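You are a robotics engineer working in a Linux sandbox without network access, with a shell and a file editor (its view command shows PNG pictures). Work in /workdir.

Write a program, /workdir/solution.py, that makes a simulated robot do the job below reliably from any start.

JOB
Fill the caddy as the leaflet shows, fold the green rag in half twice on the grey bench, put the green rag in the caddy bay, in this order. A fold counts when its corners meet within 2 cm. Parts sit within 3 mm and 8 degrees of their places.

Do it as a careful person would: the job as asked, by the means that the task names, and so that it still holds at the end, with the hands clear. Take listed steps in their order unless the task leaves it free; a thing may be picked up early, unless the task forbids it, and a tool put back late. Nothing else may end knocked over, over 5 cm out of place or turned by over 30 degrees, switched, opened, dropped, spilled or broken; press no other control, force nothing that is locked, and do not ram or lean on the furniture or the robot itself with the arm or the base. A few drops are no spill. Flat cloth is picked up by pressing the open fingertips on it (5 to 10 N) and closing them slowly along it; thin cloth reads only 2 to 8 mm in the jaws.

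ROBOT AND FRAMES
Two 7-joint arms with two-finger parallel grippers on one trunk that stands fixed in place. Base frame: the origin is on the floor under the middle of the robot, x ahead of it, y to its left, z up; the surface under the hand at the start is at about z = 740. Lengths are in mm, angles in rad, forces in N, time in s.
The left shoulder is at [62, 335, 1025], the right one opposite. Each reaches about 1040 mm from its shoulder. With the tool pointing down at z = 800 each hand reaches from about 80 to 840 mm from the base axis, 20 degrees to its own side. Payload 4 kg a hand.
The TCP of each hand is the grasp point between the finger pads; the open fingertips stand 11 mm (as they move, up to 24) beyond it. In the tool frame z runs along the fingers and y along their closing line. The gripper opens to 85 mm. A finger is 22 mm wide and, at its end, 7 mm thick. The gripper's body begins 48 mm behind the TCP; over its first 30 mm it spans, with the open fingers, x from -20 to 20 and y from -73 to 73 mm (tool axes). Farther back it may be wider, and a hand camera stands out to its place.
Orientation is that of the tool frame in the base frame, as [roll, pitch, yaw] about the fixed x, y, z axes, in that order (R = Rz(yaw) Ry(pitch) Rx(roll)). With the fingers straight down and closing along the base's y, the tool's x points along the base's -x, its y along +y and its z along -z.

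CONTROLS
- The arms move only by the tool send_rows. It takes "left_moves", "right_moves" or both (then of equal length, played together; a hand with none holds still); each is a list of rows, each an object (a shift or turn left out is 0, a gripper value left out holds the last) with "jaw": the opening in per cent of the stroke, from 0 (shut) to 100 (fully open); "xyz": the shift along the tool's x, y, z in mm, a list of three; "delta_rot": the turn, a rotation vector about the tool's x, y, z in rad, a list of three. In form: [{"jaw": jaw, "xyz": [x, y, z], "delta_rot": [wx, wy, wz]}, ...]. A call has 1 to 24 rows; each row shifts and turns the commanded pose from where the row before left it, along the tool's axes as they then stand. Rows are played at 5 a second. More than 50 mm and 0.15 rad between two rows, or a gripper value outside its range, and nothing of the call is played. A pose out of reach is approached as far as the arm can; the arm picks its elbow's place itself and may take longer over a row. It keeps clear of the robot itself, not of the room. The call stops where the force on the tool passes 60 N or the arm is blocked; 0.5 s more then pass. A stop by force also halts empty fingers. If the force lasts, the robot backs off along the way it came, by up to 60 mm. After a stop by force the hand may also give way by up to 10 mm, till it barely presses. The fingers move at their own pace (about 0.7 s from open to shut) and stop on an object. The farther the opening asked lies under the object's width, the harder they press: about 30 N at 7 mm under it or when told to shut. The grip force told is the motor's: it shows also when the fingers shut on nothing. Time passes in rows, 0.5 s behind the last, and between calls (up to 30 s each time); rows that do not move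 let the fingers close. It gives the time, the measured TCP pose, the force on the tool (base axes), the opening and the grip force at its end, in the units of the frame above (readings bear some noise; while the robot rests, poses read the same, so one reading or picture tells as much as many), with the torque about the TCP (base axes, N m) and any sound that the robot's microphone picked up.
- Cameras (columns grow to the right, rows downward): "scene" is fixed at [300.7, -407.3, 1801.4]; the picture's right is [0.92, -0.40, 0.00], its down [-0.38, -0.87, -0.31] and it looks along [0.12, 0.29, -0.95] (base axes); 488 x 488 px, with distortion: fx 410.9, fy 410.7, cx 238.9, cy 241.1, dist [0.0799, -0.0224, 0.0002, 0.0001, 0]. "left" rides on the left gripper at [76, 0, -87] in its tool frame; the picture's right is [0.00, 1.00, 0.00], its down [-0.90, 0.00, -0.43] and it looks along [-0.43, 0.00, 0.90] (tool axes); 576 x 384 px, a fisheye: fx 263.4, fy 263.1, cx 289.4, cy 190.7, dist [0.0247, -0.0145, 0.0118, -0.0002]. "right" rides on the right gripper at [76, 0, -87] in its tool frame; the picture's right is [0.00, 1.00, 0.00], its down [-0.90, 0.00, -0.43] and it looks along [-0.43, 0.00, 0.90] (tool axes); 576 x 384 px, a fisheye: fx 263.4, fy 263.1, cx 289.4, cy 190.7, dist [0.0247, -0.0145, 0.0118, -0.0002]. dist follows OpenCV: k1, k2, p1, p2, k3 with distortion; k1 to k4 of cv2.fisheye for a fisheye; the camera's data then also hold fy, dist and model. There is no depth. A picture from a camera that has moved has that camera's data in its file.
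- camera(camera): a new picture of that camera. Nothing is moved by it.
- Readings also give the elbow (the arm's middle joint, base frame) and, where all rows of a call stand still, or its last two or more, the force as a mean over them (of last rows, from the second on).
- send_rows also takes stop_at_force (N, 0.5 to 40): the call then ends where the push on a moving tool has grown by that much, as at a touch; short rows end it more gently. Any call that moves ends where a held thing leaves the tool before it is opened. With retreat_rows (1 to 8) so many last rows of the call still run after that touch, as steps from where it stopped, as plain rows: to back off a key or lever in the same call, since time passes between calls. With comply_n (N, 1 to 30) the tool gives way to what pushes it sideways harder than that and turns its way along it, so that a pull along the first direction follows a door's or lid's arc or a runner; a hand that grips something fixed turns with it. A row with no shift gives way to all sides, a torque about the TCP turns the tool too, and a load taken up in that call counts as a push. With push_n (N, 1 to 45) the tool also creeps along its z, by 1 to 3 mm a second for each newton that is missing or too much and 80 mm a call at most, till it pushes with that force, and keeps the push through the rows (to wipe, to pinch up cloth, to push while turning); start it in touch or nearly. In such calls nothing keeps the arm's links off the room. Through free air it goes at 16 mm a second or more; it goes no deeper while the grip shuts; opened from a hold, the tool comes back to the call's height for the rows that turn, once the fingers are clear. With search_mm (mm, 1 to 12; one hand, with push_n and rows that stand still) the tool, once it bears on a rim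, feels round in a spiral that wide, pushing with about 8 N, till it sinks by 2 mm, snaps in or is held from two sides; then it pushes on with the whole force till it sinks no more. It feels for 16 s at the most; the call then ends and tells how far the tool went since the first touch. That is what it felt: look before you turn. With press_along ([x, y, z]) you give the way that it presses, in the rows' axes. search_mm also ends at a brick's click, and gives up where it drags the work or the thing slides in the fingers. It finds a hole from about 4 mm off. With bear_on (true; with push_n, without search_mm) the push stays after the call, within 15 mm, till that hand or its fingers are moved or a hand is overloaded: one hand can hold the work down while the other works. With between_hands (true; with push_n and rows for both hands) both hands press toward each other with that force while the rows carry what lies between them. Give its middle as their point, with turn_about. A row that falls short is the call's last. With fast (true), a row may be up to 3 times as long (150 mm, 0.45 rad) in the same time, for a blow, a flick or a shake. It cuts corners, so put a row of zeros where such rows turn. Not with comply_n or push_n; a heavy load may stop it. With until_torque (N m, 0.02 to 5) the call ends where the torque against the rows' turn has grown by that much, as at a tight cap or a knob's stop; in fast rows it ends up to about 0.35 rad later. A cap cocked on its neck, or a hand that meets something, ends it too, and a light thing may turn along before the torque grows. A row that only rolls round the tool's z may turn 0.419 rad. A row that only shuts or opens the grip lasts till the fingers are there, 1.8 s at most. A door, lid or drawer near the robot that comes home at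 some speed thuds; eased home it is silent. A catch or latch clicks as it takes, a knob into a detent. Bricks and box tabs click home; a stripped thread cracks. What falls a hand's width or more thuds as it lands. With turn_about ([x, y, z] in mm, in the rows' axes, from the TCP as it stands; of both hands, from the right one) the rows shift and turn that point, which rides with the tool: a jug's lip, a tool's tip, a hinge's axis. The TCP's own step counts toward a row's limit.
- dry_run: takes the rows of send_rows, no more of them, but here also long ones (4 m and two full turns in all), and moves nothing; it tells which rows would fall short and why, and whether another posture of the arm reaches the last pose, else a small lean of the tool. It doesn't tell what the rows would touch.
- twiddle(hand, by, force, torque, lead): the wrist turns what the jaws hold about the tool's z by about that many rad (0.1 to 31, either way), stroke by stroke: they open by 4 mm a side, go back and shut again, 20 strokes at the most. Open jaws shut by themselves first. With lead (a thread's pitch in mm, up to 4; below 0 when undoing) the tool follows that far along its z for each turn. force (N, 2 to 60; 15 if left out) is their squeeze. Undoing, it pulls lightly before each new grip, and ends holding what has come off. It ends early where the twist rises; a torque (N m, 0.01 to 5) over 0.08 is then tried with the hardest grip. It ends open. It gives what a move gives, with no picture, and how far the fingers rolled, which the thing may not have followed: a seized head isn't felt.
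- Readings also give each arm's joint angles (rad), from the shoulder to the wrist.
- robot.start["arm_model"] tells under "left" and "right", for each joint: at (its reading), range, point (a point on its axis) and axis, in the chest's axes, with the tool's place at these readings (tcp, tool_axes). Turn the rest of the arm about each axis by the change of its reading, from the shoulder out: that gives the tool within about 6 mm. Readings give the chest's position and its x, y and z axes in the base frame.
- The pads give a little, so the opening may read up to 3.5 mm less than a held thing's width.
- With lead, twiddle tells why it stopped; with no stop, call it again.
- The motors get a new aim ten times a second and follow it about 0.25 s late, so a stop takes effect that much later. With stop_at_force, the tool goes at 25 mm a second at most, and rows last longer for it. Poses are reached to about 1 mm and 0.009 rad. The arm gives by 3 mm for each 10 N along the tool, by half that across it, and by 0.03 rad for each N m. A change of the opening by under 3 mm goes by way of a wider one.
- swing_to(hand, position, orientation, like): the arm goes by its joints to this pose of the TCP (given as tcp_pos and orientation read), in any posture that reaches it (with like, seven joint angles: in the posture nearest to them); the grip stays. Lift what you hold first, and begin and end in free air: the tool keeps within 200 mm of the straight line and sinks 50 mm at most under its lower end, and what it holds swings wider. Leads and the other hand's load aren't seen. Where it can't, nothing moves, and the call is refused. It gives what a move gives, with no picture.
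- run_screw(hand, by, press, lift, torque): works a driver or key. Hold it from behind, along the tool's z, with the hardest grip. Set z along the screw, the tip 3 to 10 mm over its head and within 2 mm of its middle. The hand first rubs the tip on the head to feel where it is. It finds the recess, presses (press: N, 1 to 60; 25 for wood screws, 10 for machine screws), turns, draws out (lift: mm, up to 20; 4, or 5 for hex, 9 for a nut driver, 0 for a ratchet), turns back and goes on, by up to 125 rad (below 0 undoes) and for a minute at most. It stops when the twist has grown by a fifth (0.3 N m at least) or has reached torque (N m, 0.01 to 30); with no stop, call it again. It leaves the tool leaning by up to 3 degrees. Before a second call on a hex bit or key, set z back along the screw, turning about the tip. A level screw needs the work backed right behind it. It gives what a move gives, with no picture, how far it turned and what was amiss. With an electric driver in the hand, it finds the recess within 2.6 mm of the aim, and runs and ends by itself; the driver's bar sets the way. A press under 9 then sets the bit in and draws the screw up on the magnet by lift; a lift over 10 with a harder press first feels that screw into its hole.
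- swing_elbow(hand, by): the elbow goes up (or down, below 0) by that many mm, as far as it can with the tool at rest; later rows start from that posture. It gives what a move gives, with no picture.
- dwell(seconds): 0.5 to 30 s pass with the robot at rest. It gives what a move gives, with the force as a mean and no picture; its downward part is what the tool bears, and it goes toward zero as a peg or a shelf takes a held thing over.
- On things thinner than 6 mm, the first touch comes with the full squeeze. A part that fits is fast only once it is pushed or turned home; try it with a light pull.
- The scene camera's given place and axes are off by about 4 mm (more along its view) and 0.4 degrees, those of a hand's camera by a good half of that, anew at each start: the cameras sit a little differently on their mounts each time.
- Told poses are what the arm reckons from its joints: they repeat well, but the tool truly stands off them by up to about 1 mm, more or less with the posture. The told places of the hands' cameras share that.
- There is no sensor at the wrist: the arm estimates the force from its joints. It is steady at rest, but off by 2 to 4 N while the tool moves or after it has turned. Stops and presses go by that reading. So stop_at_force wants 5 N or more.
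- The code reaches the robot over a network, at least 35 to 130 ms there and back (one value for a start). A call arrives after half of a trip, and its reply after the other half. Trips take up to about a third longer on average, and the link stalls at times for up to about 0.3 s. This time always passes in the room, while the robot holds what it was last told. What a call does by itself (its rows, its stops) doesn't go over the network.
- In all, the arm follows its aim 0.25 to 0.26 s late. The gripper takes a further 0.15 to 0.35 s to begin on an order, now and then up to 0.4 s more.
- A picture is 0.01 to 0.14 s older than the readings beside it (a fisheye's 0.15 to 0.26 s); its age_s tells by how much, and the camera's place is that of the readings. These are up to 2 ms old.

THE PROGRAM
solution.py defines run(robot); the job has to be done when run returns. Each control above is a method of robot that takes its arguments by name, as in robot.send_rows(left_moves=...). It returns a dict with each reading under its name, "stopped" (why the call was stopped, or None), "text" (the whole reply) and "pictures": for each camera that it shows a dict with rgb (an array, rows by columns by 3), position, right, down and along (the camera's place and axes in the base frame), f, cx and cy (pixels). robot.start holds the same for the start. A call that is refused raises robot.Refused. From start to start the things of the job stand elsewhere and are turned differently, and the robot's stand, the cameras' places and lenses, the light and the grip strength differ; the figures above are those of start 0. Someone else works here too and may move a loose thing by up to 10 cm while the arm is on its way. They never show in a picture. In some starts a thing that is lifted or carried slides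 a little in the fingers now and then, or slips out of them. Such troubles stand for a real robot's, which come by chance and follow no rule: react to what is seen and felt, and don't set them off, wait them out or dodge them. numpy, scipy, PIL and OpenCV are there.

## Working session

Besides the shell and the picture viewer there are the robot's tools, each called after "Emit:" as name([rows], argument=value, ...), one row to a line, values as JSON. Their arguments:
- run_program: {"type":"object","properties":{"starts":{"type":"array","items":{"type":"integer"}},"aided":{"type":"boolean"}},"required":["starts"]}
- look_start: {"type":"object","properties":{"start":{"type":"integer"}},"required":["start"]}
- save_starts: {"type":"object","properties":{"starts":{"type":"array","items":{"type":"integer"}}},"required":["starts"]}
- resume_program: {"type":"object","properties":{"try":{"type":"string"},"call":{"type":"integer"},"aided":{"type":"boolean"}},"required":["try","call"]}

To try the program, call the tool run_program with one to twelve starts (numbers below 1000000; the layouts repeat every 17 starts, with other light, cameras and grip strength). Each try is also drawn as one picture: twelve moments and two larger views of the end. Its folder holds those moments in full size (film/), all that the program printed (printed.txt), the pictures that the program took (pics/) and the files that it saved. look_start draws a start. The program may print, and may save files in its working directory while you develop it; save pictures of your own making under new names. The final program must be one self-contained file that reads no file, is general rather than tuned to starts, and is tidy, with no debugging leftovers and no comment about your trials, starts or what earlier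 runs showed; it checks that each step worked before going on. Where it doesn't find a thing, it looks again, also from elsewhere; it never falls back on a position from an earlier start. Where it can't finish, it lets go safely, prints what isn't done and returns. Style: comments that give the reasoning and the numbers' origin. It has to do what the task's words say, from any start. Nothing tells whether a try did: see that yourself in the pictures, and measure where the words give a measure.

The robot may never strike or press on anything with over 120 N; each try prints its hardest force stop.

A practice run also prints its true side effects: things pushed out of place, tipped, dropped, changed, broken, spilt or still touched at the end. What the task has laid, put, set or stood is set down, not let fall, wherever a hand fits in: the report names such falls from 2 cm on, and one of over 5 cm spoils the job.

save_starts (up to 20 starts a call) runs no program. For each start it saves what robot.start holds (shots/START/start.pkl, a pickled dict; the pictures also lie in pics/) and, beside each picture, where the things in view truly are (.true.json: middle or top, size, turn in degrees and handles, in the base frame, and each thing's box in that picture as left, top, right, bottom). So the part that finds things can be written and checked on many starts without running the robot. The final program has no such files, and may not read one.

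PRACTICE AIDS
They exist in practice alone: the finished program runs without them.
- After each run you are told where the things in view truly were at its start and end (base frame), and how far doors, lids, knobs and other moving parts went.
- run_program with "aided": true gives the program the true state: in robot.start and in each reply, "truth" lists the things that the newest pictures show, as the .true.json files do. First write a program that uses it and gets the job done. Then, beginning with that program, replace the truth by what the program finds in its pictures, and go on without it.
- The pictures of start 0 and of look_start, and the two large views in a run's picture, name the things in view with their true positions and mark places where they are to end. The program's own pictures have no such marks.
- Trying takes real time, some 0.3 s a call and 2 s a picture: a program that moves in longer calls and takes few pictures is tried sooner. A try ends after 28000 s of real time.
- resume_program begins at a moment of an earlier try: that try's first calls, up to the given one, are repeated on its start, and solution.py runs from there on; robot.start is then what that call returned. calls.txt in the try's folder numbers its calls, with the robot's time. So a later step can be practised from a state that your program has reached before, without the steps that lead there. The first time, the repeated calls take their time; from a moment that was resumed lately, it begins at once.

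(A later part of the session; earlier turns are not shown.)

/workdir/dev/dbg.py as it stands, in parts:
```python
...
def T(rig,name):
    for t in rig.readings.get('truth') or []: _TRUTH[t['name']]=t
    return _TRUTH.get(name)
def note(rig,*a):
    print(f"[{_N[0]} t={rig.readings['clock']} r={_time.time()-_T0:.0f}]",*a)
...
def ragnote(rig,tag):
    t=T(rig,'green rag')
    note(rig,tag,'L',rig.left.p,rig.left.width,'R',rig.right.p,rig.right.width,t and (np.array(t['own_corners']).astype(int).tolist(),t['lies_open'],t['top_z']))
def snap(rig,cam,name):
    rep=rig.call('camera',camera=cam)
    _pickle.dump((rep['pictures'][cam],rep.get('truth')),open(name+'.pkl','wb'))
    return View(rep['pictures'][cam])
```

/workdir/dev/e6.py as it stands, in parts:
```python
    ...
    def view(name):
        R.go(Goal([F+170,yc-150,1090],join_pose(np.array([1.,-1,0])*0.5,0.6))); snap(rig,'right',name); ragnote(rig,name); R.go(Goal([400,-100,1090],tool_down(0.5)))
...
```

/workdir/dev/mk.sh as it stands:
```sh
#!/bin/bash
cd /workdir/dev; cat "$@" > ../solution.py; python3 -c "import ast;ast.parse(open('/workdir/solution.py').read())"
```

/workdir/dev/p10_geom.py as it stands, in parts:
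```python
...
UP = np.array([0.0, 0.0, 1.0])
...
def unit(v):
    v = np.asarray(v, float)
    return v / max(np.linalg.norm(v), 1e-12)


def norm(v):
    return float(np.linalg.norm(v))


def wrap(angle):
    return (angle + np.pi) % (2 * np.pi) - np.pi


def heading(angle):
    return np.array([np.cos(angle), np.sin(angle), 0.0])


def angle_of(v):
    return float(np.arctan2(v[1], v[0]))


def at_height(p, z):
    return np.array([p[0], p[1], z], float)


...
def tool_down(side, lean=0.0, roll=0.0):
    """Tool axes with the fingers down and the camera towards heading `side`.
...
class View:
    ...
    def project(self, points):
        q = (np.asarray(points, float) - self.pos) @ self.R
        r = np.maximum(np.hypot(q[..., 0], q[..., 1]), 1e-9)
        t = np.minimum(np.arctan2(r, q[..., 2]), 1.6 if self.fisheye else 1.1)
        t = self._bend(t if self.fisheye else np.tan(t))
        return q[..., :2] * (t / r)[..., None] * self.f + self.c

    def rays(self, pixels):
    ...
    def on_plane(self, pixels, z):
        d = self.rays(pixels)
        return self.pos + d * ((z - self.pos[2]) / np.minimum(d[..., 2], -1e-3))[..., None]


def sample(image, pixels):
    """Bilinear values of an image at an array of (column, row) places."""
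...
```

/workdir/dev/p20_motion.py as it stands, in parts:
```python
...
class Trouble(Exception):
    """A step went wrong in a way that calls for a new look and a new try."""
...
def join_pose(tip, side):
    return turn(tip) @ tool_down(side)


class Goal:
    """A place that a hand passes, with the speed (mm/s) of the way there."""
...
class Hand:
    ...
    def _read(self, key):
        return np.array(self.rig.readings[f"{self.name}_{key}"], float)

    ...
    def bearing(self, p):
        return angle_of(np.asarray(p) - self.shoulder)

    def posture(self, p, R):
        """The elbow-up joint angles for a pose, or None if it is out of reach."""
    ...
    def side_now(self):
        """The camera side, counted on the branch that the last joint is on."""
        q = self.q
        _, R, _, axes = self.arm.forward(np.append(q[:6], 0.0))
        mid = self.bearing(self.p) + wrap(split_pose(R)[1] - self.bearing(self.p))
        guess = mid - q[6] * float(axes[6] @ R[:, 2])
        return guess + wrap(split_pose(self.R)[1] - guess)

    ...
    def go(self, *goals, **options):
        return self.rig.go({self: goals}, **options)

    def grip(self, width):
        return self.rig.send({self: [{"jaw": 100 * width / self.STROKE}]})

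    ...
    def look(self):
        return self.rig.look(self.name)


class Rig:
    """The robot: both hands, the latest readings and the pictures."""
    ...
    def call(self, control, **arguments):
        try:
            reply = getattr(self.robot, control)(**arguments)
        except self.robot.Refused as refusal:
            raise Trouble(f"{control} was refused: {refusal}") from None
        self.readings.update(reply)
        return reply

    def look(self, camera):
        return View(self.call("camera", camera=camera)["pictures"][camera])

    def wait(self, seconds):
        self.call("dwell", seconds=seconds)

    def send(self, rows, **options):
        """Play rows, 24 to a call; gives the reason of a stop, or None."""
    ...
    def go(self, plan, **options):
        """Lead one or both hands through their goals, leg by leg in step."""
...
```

View /workdir/tmp/m.png

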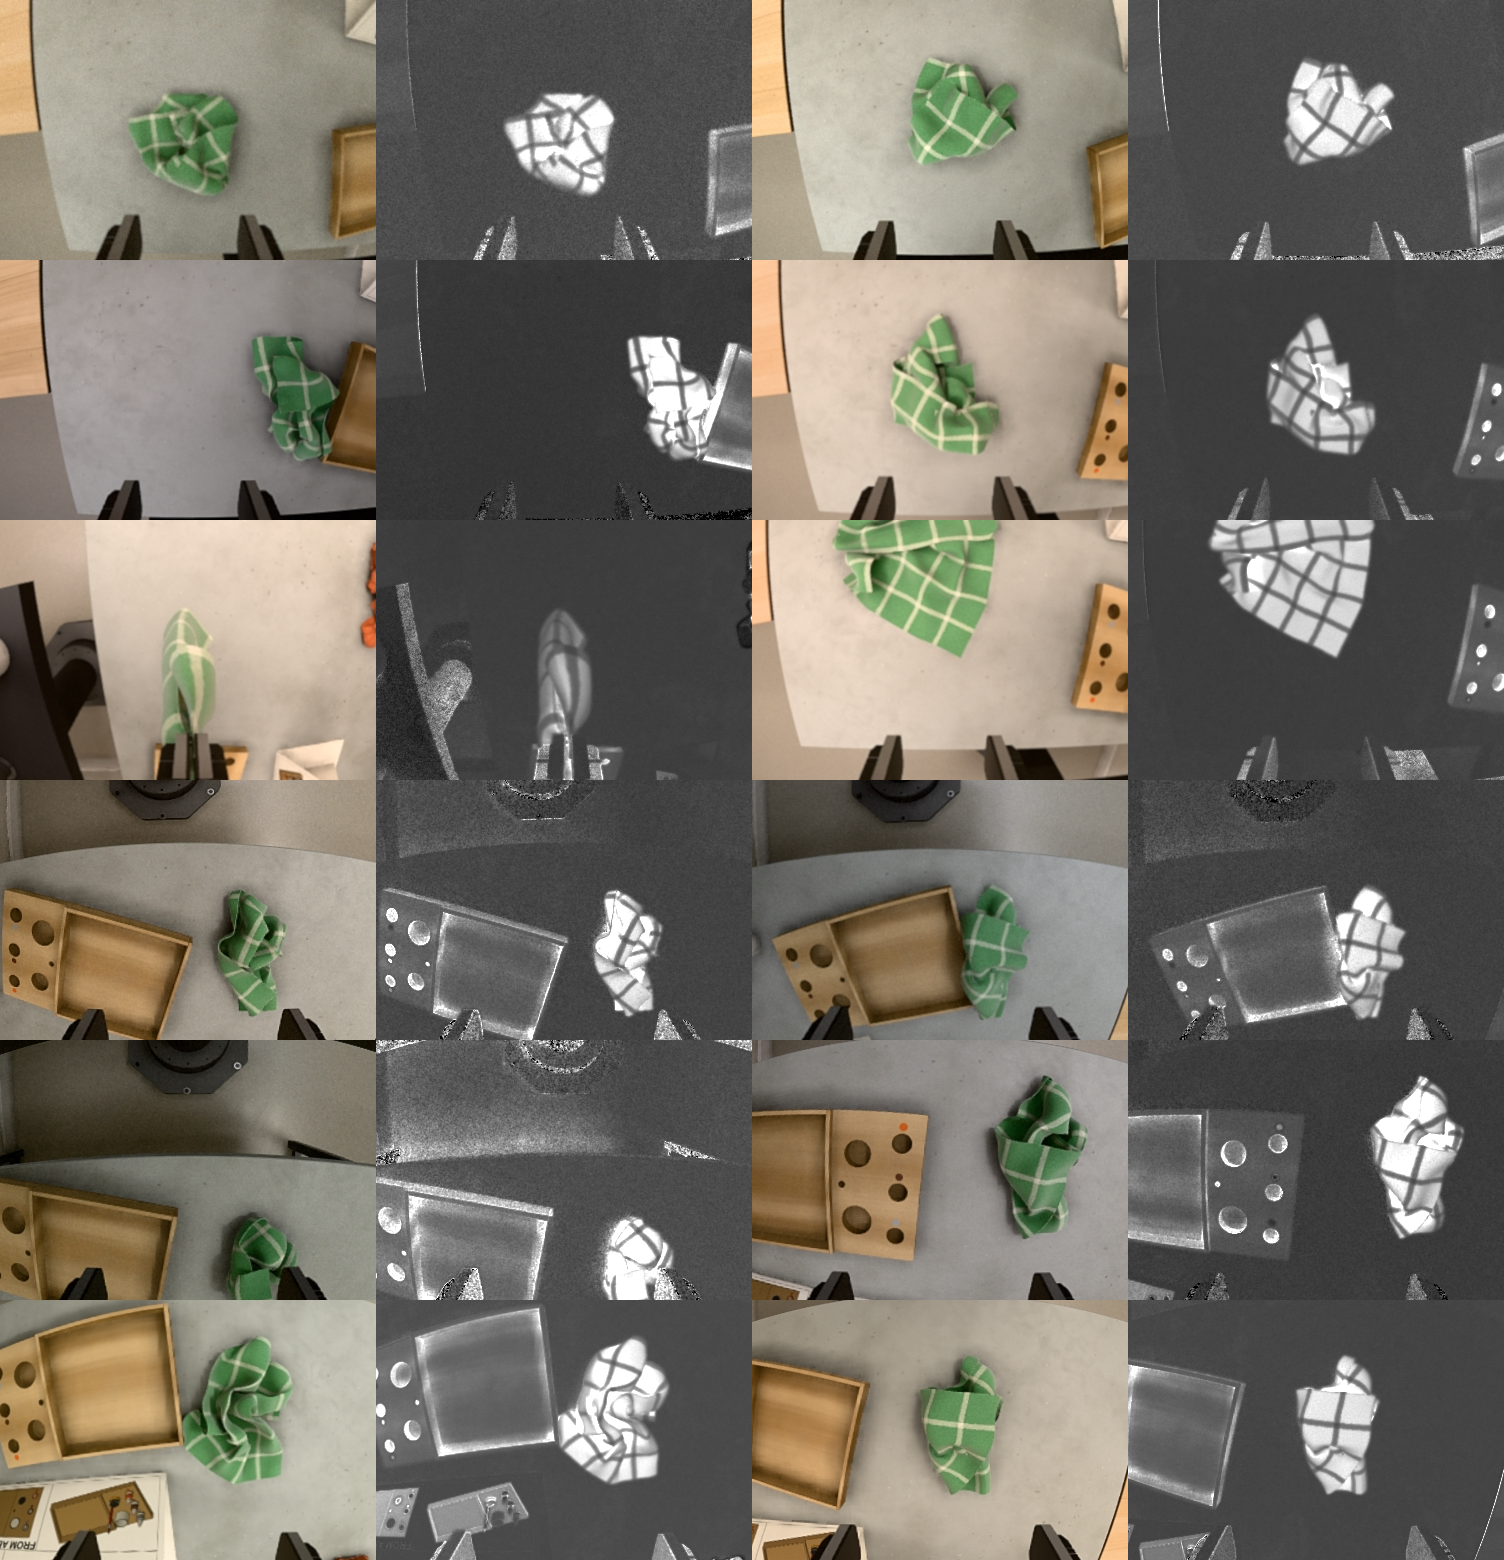

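```bash
cd /workdir && cat > dev/r1.py <<'E'


# --------------------------------------------------------------------- rag
BENCH_Z = 740.0

def free_zone(view):
    ok = np.ones((view.h, view.w), np.uint8)
    ok[212:] = 0
    return ok

def balanced(view):
    a = cv2.GaussianBlur(view.rgb.astype(np.float32), (0, 0), 0.7) + 6
    l = np.log(a)
    gr, gb = l[..., 1] - l[..., 0], l[..., 1] - l[..., 2]
    grey = (np.abs(gr) < 0.22) & (np.abs(gb) < 0.25) & (a[..., 1] > 60)
    return gr - np.median(gr[grey]), gb - np.median(gb[grey]), l[..., 1]

def greenness(view):
    gr, gb, _ = balanced(view)
    return np.minimum(gr, gb)

def rag_mask(view, near=None):
    g = greenness(view)
    m = ((g > 0.09) & (view.rgb[..., 1] > 25)).astype(np.uint8)
    m = cv2.morphologyEx(m, cv2.MORPH_OPEN, np.ones((2, 2)))
    m = cv2.morphologyEx(m, cv2.MORPH_CLOSE, cv2.getStructuringElement(cv2.MORPH_ELLIPSE, (9, 9)))
    n, lab, st, _ = cv2.connectedComponentsWithStats(m)
    if n < 2: return None
    k = 1 + np.argmax(st[1:, 4])
    return ndimage.binary_fill_holes(lab == k)

def rag_points(view, z=BENCH_Z + 2):
    """Places on a 2 mm grid that the rag covers."""
    m = rag_mask(view)
    r, c = np.nonzero(m)
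    P = view.on_plane(np.column_stack([c, r]), z)
    lo, hi = np.maximum(P.min(0), [100, -400, 0]), np.minimum(P.max(0), [1100, 900, 2000])
    X, Y = np.meshgrid(np.arange(lo[0] - 4, hi[0] + 4, 2.0), np.arange(lo[1] - 4, hi[1] + 4, 2.0))
    G = np.dstack([X, Y, X * 0 + z])
    return G[sample(m.astype(np.float32), view.project(G)) > 0.5]

def tip_of(P, u):
    """Extreme point along u, and the way into the cloth from there."""
    t = P[np.argsort(-(P @ u))[:3]].mean(0)
    near = P[np.linalg.norm(P - t, axis=1) < 45]
    return t, unit(near.mean(0) - t), len(near) * 4 / (45 * 45 / 2)

def tipoff(w):
    return np.interp(w, [0, 20, 42, 65, 85], [24.5, 24, 22.5, 18, 11])

def leaning(hand, p, side, along=None):
    """The most upright pose with this camera side that reaches tip place p."""
    to = hand.bearing(p) if along is None else along
    for lean in np.arange(0, 1.3, 0.1):
        R = join_pose(-heading(to + np.pi / 2) * lean, side)
        tcp = p - 24 * R[:, 2]
        if norm(tcp - 310 * R[:, 2] - hand.arm.points[1]) < 705 and hand.posture(tcp, R) is not None:
            return R
    raise Trouble(f"{hand.name} cannot reach {p}")

def pinch_pose(hand, p, d):
    """Pose to pinch at p with the ridge along d."""
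    b = hand.bearing(p)
    side = b + wrap(2 * (angle_of(d) - b)) / 2
    return leaning(hand, at_height(p, BENCH_Z), side, along=side if abs(wrap(side - b)) < 1.1 else None)

def pinch(rig, h, p, R, w=48, push=6):
    z = R[:, 2]
    tcp = at_height(p, BENCH_Z + 3 + 11 * abs(R[2, 0]) + (w / 2 + 7) * abs(R[2, 1])) - z * tipoff(w)
    h.go(Goal(tcp + UP * 80, R, jaw=w), Goal(tcp + UP * 10, R), Goal(tcp + UP * 2, R, speed=50))
    js = [w, w] + list(np.linspace(w, 0, 9)[1:]) + [0, 0]
    rig.send({h: [{'jaw': 100 * j / 85} for j in js]}, push_n=push, press_along=(R.T @ -UP).tolist())
    ragnote(rig, 'pinched ' + h.name)

def tip(h): return h.p + 24 * h.R[:, 2]
def tg(p, R, speed=200, jaw=None): return Goal(np.array(p, float) - 24 * R[:, 2], R, speed=speed, jaw=jaw)

def look_pose(target, distance, side, tipvec=np.zeros(3)):
    R = join_pose(tipvec, side)
    ray = R @ np.array([-np.sin(0.1), 0, np.cos(0.1)])
    return Goal(target - distance * ray - R @ np.array([76, 0, -87.0]), R)

def stretch(rig, d, most=200):
    """Left hand pulls along d till the cloth is taut."""
    L = rig.left
    n = int(most / 10) + 1
    stop = rig.send({L: [{'xyz': (L.R.T @ d * 10).tolist()}] * n}, stop_at_force=6)
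    span = norm(tip(rig.left) - tip(rig.right))
    ragnote(rig, f'stretched {span:.0f} {stop} F {L.force} {rig.right.force}')
    return span
E
cat > dev/e7.py <<'E'
def prep(rig):
    hs=(rig.left,rig.right)
    rig.go({h:[Goal(at_height(h.p,max(h.p[2],1080)),tool_down(h.bearing(h.p)))] for h in hs})
    for h in hs:
        q=h.posture(h.p,h.R)
        if np.abs(q-h.q).max()>0.8: rig.call('swing_to',hand=h.name,position=h.p.tolist(),orientation=h._read('orientation').tolist(),like=q.tolist())
def area(rig):
    b=T(rig,'grey bench')
    if b is None:
        rig.left.go(Goal([450,250,1100],tool_down(0))); rig.left.look(); rig.wait(0.5); b=T(rig,'grey bench')
    c=T(rig,'paint caddy'); a=np.radians(c['yaw'])
    ymax=c['centre'][1]+165*abs(np.sin(a))+105*abs(np.cos(a))
    top=b['top'] if b else [725,-120]
    return top[0]-415,ymax,top[1]+620
def run(robot):
    rig=Rig(robot); L,R=rig.left,rig.right
    prep(rig)
    R.go(Goal([400,-300,1080],tool_down(0)))
    F,y0,y1=area(rig); note(rig,F,y0,y1)
    X,Y=np.array([1.,0,0]),np.array([0,1.,0])
    mid=np.array([F+190,y0+200,740])
    def top(name,c=mid,dist=450):
        L.go(look_pose(c,dist,0.0)); rig.wait(0.5); v=snap(rig,'left',name); ragnote(rig,name); return rag_points(v)
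    P=top('v0',mid-Y*80)
    t,d,a=tip_of(P,X); note(rig,'tip',t,d,a)
    p=t+22*d; pinch(rig,L,p,pinch_pose(L,p,d))
    Q=np.array([F+90,y0+120,740]); w=heading(0.8)
    def lay_tip(name):
        Rl=tool_down(0.0)
        L.go(tg(tip(L)+UP*60+Y*40,L.R,100),tg(at_height(Q+Y*60,1000),Rl),tg(at_height(Q,1170),Rl))
        R.go(look_pose(at_height(Q,900),430,1.2,-heading(1.2+np.pi/2)*1.15)); rig.wait(1.0)
        v=snap(rig,'right',name+'h'); m=rag_mask(v); r,c=np.nonzero(m); D=v.rays(np.column_stack([c,r]))
        z=v.pos[2]+D[:,2]*norm((tip(L)-v.pos)[:2])/np.hypot(D[:,0],D[:,1])
        ell=tip(L)[2]-np.percentile(z,0.1); ragnote(rig,f'hang {ell:.0f}')
        L.go(tg(Q+UP*(ell+10),Rl),tg(Q+w*(ell+30)+UP*20,Rl,150))
        R.go(look_pose(Q+w*60,330,0.8,-heading(0.8+np.pi/2)*0.5))
        v=snap(rig,'right',name); ragnote(rig,name)
        return ell,rag_points(v)
    ell,P=lay_tip('v1')
    R.go(Goal([400,-200,1080],tool_down(0.5)))
    L.grip(50); L.go(Goal(L.p+UP*120))
    # second hold: on the side, 70 from the tip
    t,d,a=tip_of(P,-w); note(rig,'tip',t,d,a)
    ring=P[np.abs(np.linalg.norm(P-t,axis=1)-70)<2]; n=np.cross(UP,d)
    e=ring[np.argmax(ring@n)]; along=unit(e-t); inward=np.cross(along,UP)
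    p=e+14*inward; pinch(rig,L,p,pinch_pose(L,p,along))
    ell,P=lay_tip('v2')
    t,d,a=tip_of(P,-w); note(rig,'tip',t,d,a)
    p=t+22*d; pinch(rig,R,p,pinch_pose(R,p,d))
    def two(pr,span,sr,sl,speed=200):
        pr=np.array(pr,float); pl=pr+Y*span
        return tg(pl,leaning(L,pl,sl),speed),tg(pr,leaning(R,pr,sr),speed)
    def both(*pairs,**kw): return rig.go({L:[p[0] for p in pairs],R:[p[1] for p in pairs]},**kw)
    yr=y0+55
    rig.go({h:[Goal(h.p+UP*100)] for h in (L,R)})
    both(two([F+60,yr,1040],ell-70,np.pi/2,0.0))
    span=stretch(rig,Y,120)-8
    both(two([F+60,yr,1040],span,np.pi/2,0.0)); rig.wait(1); ragnote(rig,'hung')
    both(two([F+60,yr,1000],span,np.pi/2,0.0),two([F+340,yr,755],span,np.pi/2,0.0,150))
    L.grip(50); L.go(Goal(L.p+UP*120))
    P=top('v3',np.array([F+200,yr+200,740]))
    t,d,a=tip_of(P,unit(-X-0.0*Y)); note(rig,'tip',t,d,a)
    p=t+22*d; pinch(rig,L,p,pinch_pose(L,p,d))
    sl=L.side_now()+wrap(-np.pi/4-angle_of(d))
    note(rig,'side',L.side_now(),sl)
    rig.go({h:[Goal(h.p+UP*100)] for h in (L,R)})
    both(two([F+320,yr,1050],200,np.pi/4,sl))
    span=stretch(rig,Y,120)-5
    both(two([F+320,yr,1050],span,np.pi/4,sl)); rig.wait(1); ragnote(rig,'hung')
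    both(two([F+320,yr,1010],span,np.pi/4,sl),two([F+40,yr,750],span,np.pi/4,sl,150))
    rig.send({h:[{'jaw':60}] for h in (L,R)})
    rig.go({h:[Goal(h.p+UP*120)] for h in (L,R)})
    R.go(Goal([400,-200,1080],tool_down(0.5)))
    P=top('v4',np.array([F+170,yr+130,740]),480)
E
dev/mk.sh p10_geom.py p20_motion.py dbg.py r1.py e7.py
```

```text
(no output)
```

Emit:
run_program(starts=[0,3,6,7,13,15], aided=true)

```text
start 0: the program ran to its end; ended at 139 s after 53 calls; force stops 0; side effects: none; picture: runs/012_start0/film.png
truly, at the start (base frame, mm): paint caddy middle [492.0, -81.0, 757.0], turned -95.0 degrees; orange dropper bottle middle [410.0, -421.0, 787.0], turned -20.0 degrees; brown dropper bottle middle [363.0, -315.0, 779.0], turned 171.0 degrees; grey dropper bottle middle [343.0, -450.0, 779.0], turned -26.0 degrees; yellow pigment jar middle [598.0, -497.0, 761.0], turned -53.0 degrees; white rinsing cup middle [408.0, -501.0, 772.0], turned 14.0 degrees; red stippling brush middle [460.0, -385.0, 818.0], turned -90.0 degrees; green rag middle [520.0, 229.0, 759.0], its own corners [[514.0, 293.0, 763.0], [443.0, 257.0, 745.0], [611.0, 113.0, 741.0], [623.0, 260.0, 741.0]], 35% lying open; grey bench top [725.0, -20.0, 740.0], turned -90.0 degrees; caddy bay top [487.0, -143.0, 746.0], turned -95.0 degrees; bottle board middle [465.0, -385.0, 753.0], turned -90.0 degrees; paint caddy leaflet middle [811.0, -142.0, 873.0], turned -83.0 degrees
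truly, at the end (base frame, mm): paint caddy middle [492.0, -81.0, 757.0], turned -95.0 degrees; orange dropper bottle middle [410.0, -421.0, 787.0], turned -20.0 degrees; brown dropper bottle middle [363.0, -315.0, 779.0], turned 171.0 degrees; grey dropper bottle middle [343.0, -450.0, 779.0], turned -26.0 degrees; yellow pigment jar middle [598.0, -497.0, 761.0], turned -53.0 degrees; white rinsing cup middle [408.0, -501.0, 772.0], turned 14.0 degrees; red stippling brush middle [460.0, -385.0, 818.0], turned -90.0 degrees; green rag middle [492.0, 174.0, 749.0], its own corners [[572.0, 123.0, 741.0], [572.0, 225.0, 747.0], [531.0, 111.0, 749.0], [344.0, 158.0, 741.0]], 47% lying open; grey bench top [725.0, -20.0, 740.0], turned -90.0 degrees; caddy bay top [487.0, -143.0, 746.0], turned -95.0 degrees; bottle board middle [465.0, -385.0, 753.0], turned -90.0 degrees

start 3: the program crashed; ended at 123 s after 46 calls; force stops 0; side effects: paint rag is still touched; picture: runs/012_start3/film.png
truly, at the start (base frame, mm): paint caddy middle [438.0, -218.0, 757.0], turned 102.0 degrees; orange dropper bottle middle [605.0, -649.0, 779.0], turned -97.0 degrees; brown dropper bottle middle [558.0, -640.0, 779.0], turned 130.0 degrees; grey dropper bottle middle [295.0, -559.0, 779.0], turned -57.0 degrees; yellow pigment jar middle [430.0, -565.0, 769.0], turned -8.0 degrees; white rinsing cup middle [289.0, -496.0, 768.0], turned 7.0 degrees; red stippling brush middle [438.0, -521.0, 818.0], turned -87.0 degrees; green rag middle [492.0, 45.0, 761.0], its own corners [[470.0, 107.0, 741.0], [407.0, 51.0, 743.0], [452.0, 25.0, 779.0], [575.0, 111.0, 741.0]], 24% lying open; grey bench top [675.0, -170.0, 740.0], turned -90.0 degrees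; caddy bay top [425.0, -158.0, 746.0], turned 102.0 degrees; bottle board middle [443.0, -521.0, 753.0], turned -87.0 degrees; paint caddy leaflet middle [762.0, -254.0, 873.0], turned -90.0 degrees
truly, at the end (base frame, mm): paint caddy middle [438.0, -218.0, 757.0], turned 102.0 degrees; orange dropper bottle middle [605.0, -649.0, 779.0], turned -97.0 degrees; brown dropper bottle middle [558.0, -640.0, 779.0], turned 130.0 degrees; grey dropper bottle middle [295.0, -559.0, 779.0], turned -57.0 degrees; yellow pigment jar middle [430.0, -565.0, 769.0], turned -8.0 degrees; white rinsing cup middle [289.0, -496.0, 768.0], turned 7.0 degrees; red stippling brush middle [438.0, -521.0, 818.0], turned -87.0 degrees; green rag middle [606.0, 325.0, 895.0], its own corners [[651.0, 318.0, 822.0], [581.0, 281.0, 831.0], [559.0, 369.0, 1047.0], [580.0, 334.0, 815.0]], 13% lying open; grey bench top [675.0, -170.0, 740.0], turned -90.0 degrees; caddy bay top [425.0, -158.0, 746.0], turned 102.0 degrees; paint caddy leaflet middle [762.0, -254.0, 873.0], turned -90.0 degrees; orange t-shirt middle [872.0, 328.0, 784.0], its own corners (two of the hem, then the upper outer ends) [[778.0, 320.0, 743.0], [882.0, 347.0, 742.0], [791.0, 199.0, 752.0], [803.0, 388.0, 741.0]], the middle of its top edge [982.0, 296.0, 745.0], 12% lying open
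Traceback (most recent call last):
  File "solution.py", line 516, in run
    both(two([F+320,yr,1010],span,np.pi/4,sl),two([F+40,yr,750],span,np.pi/4,sl,150))
                                              ~~~^^^^^^^^^^^^^^^^^^^^^^^^^^^^^^^^^^^
  File "solution.py", line 498, in two
    return tg(pl,leaning(L,pl,sl),speed),tg(pr,leaning(R,pr,sr),speed)
                 ~~~~~~~^^^^^^^^^
  File "solution.py", line 415, in leaning
    raise Trouble(f"{hand.name} cannot reach {p}")
<run_path>.Trouble: left cannot reach [300.  347.2 750. ]

start 6: the program ran to its end; ended at 128 s after 54 calls; force stops 1, the hardest at 64 N; side effects: none; picture: runs/012_start6/film.png
truly, at the start (base frame, mm): paint caddy middle [551.0, -118.0, 757.0], turned -97.0 degrees; orange dropper bottle middle [419.0, -465.0, 779.0], turned 145.0 degrees; brown dropper bottle middle [411.0, -411.0, 779.0], turned 22.0 degrees; grey dropper bottle middle [506.0, -519.0, 787.0], turned -104.0 degrees; yellow pigment jar middle [585.0, -365.0, 769.0], turned 100.0 degrees; white rinsing cup middle [637.0, -498.0, 768.0], turned -93.0 degrees; red stippling brush middle [519.0, -432.0, 818.0], turned -94.0 degrees; green rag middle [518.0, 212.0, 764.0], its own corners [[528.0, 263.0, 741.0], [433.0, 227.0, 743.0], [498.0, 241.0, 809.0], [627.0, 235.0, 741.0]], 24% lying open; grey bench top [775.0, -70.0, 740.0], turned -90.0 degrees; caddy bay top [543.0, -180.0, 746.0], turned -97.0 degrees; bottle board middle [524.0, -432.0, 753.0], turned -94.0 degrees; paint caddy leaflet middle [847.0, -185.0, 873.0], turned -100.0 degrees
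truly, at the end (base frame, mm): paint caddy middle [551.0, -118.0, 757.0], turned -97.0 degrees; orange dropper bottle middle [419.0, -465.0, 779.0], turned 145.0 degrees; brown dropper bottle middle [411.0, -411.0, 779.0], turned 22.0 degrees; grey dropper bottle middle [506.0, -519.0, 787.0], turned -104.0 degrees; yellow pigment jar middle [585.0, -365.0, 769.0], turned 100.0 degrees; white rinsing cup middle [637.0, -498.0, 768.0], turned -93.0 degrees; red stippling brush middle [519.0, -432.0, 818.0], turned -94.0 degrees; green rag middle [620.0, 116.0, 757.0], its own corners [[651.0, 150.0, 743.0], [480.0, 86.0, 741.0], [705.0, 80.0, 741.0], [559.0, 169.0, 742.0]], 28% lying open; grey bench top [775.0, -70.0, 740.0], turned -90.0 degrees; caddy bay top [543.0, -180.0, 746.0], turned -97.0 degrees; bottle board middle [524.0, -432.0, 753.0], turned -94.0 degrees

start 7: the program ran to its end; ended at 137 s after 53 calls; force stops 0; side effects: none; picture: runs/012_start7/film.png
truly, at the start (base frame, mm): paint caddy middle [503.0, -161.0, 757.0], turned 74.0 degrees; orange dropper bottle middle [356.0, -534.0, 779.0], turned 50.0 degrees; brown dropper bottle middle [344.0, -604.0, 779.0], turned 17.0 degrees; grey dropper bottle middle [403.0, -435.0, 779.0], turned -105.0 degrees; yellow pigment jar middle [446.0, -609.0, 761.0], turned 75.0 degrees; white rinsing cup middle [340.0, -421.0, 768.0], turned -22.0 degrees; red stippling brush middle [507.0, -474.0, 818.0], turned -86.0 degrees; green rag middle [503.0, 131.0, 761.0], its own corners [[513.0, 172.0, 741.0], [409.0, 126.0, 749.0], [466.0, 164.0, 791.0], [602.0, 200.0, 742.0]], 22% lying open; grey bench top [725.0, -120.0, 740.0], turned -90.0 degrees; caddy bay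 top [520.0, -102.0, 746.0], turned 74.0 degrees; bottle board middle [512.0, -474.0, 753.0], turned -86.0 degrees
truly, at the end (base frame, mm): paint caddy middle [503.0, -161.0, 757.0], turned 74.0 degrees; orange dropper bottle middle [356.0, -534.0, 779.0], turned 50.0 degrees; brown dropper bottle middle [344.0, -604.0, 779.0], turned 17.0 degrees; grey dropper bottle middle [403.0, -435.0, 779.0], turned -105.0 degrees; yellow pigment jar middle [446.0, -609.0, 761.0], turned 75.0 degrees; white rinsing cup middle [340.0, -421.0, 768.0], turned -22.0 degrees; red stippling brush middle [507.0, -474.0, 818.0], turned -86.0 degrees; green rag middle [481.0, 395.0, 751.0], its own corners [[334.0, 396.0, 743.0], [463.0, 460.0, 741.0], [637.0, 419.0, 745.0], [609.0, 403.0, 767.0]], 29% lying open; grey bench top [725.0, -120.0, 740.0], turned -90.0 degrees; caddy bay top [520.0, -102.0, 746.0], turned 74.0 degrees; bottle board middle [512.0, -474.0, 753.0], turned -86.0 degrees

start 13: the program crashed; ended at 128 s after 46 calls; force stops 0; side effects: paint rag is still touched; picture: runs/012_start13/film.png
truly, at the start (base frame, mm): paint caddy middle [386.0, -133.0, 757.0], turned 111.0 degrees; orange dropper bottle middle [480.0, -621.0, 779.0], turned -28.0 degrees; brown dropper bottle middle [489.0, -397.0, 779.0], turned -45.0 degrees; grey dropper bottle middle [247.0, -416.0, 779.0], turned -87.0 degrees; yellow pigment jar middle [370.0, -505.0, 769.0], turned -92.0 degrees; white rinsing cup middle [522.0, -494.0, 768.0], turned 79.0 degrees; red stippling brush middle [350.0, -447.0, 818.0], turned -94.0 degrees; green rag middle [415.0, 176.0, 764.0], its own corners [[432.0, 210.0, 741.0], [338.0, 187.0, 741.0], [344.0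, 195.0, 778.0], [511.0, 211.0, 741.0]], 19% lying open; grey bench top [625.0, -70.0, 740.0], turned -90.0 degrees; caddy bay top [364.0, -74.0, 746.0], turned 111.0 degrees; bottle board middle [355.0, -448.0, 753.0], turned -94.0 degrees; paint caddy leaflet middle [710.0, -179.0, 873.0], turned -76.0 degrees
truly, at the end (base frame, mm): paint caddy middle [386.0, -133.0, 757.0], turned 111.0 degrees; orange dropper bottle middle [480.0, -621.0, 779.0], turned -28.0 degrees; brown dropper bottle middle [489.0, -397.0, 779.0], turned -45.0 degrees; grey dropper bottle middle [247.0, -416.0, 779.0], turned -87.0 degrees; yellow pigment jar middle [370.0, -505.0, 769.0], turned -92.0 degrees; white rinsing cup middle [522.0, -494.0, 768.0], turned 79.0 degrees; red stippling brush middle [350.0, -447.0, 818.0], turned -94.0 degrees; green rag middle [551.0, 207.0, 945.0], its own corners [[623.0, 177.0, 849.0], [564.0, 316.0, 787.0], [513.0, 340.0, 1049.0], [509.0, 94.0, 1081.0]], 16% lying open; grey bench top [625.0, -70.0, 740.0], turned -90.0 degrees; caddy bay top [364.0, -74.0, 746.0], turned 111.0 degrees; paint caddy leaflet middle [710.0, -179.0, 873.0], turned -76.0 degrees; orange t-shirt middle [822.0, 428.0, 784.0], its own corners (two of the hem, then the upper outer ends) [[728.0, 419.0, 743.0], [832.0, 447.0, 742.0], [741.0, 299.0, 752.0], [753.0, 487.0, 741.0]], the middle of its top edge [932.0, 395.0, 745.0], 12% lying open
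Traceback (most recent call last):
  File "solution.py", line 516, in run
    both(two([F+320,yr,1010],span,np.pi/4,sl),two([F+40,yr,750],span,np.pi/4,sl,150))
                                              ~~~^^^^^^^^^^^^^^^^^^^^^^^^^^^^^^^^^^^
  File "solution.py", line 498, in two
    return tg(pl,leaning(L,pl,sl),speed),tg(pr,leaning(R,pr,sr),speed)
                 ~~~~~~~^^^^^^^^^
  File "solution.py", line 415, in leaning
    raise Trouble(f"{hand.name} cannot reach {p}")
<run_path>.Trouble: left cannot reach [250.  322.7 750. ]

start 15: the program ran to its end; ended at 143 s after 54 calls; force stops 0; side effects: none; picture: runs/012_start15/film.png
truly, at the start (base frame, mm): paint caddy middle [530.0, -130.0, 757.0], turned 178.0 degrees; orange dropper bottle middle [611.0, -354.0, 779.0], turned 115.0 degrees; brown dropper bottle middle [606.0, -607.0, 779.0], turned 170.0 degrees; grey dropper bottle middle [417.0, -558.0, 779.0], turned 130.0 degrees; yellow pigment jar middle [669.0, -472.0, 761.0], turned -139.0 degrees; white rinsing cup middle [393.0, -398.0, 768.0], turned 77.0 degrees; red stippling brush middle [510.0, -435.0, 818.0], turned -90.0 degrees; green rag middle [539.0, 184.0, 759.0], its own corners [[556.0, 240.0, 746.0], [454.0, 213.0, 743.0], [617.0, 201.0, 762.0], [638.0, 213.0, 741.0]], 25% lying open; grey bench top [775.0, -70.0, 740.0], turned -90.0 degrees; caddy bay top [468.0, -128.0, 746.0], turned 178.0 degrees; bottle board middle [515.0, -435.0, 753.0], turned -90.0 degrees; paint caddy leaflet middle [853.0, -194.0, 873.0], turned -90.0 degrees
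truly, at the end (base frame, mm): paint caddy middle [530.0, -130.0, 757.0], turned 178.0 degrees; orange dropper bottle middle [611.0, -354.0, 779.0], turned 115.0 degrees; brown dropper bottle middle [606.0, -607.0, 779.0], turned 170.0 degrees; grey dropper bottle middle [417.0, -558.0, 779.0], turned 130.0 degrees; yellow pigment jar middle [669.0, -472.0, 761.0], turned -139.0 degrees; white rinsing cup middle [393.0, -398.0, 768.0], turned 77.0 degrees; red stippling brush middle [510.0, -435.0, 818.0], turned -90.0 degrees; green rag middle [501.0, 363.0, 750.0], its own corners [[561.0, 321.0, 741.0], [667.0, 398.0, 745.0], [554.0, 377.0, 748.0], [374.0, 332.0, 749.0]], 46% lying open; grey bench top [775.0, -70.0, 740.0], turned -90.0 degrees; caddy bay top [468.0, -128.0, 746.0], turned 178.0 degrees; bottle board middle [515.0, -435.0, 753.0], turned -90.0 degrees
```

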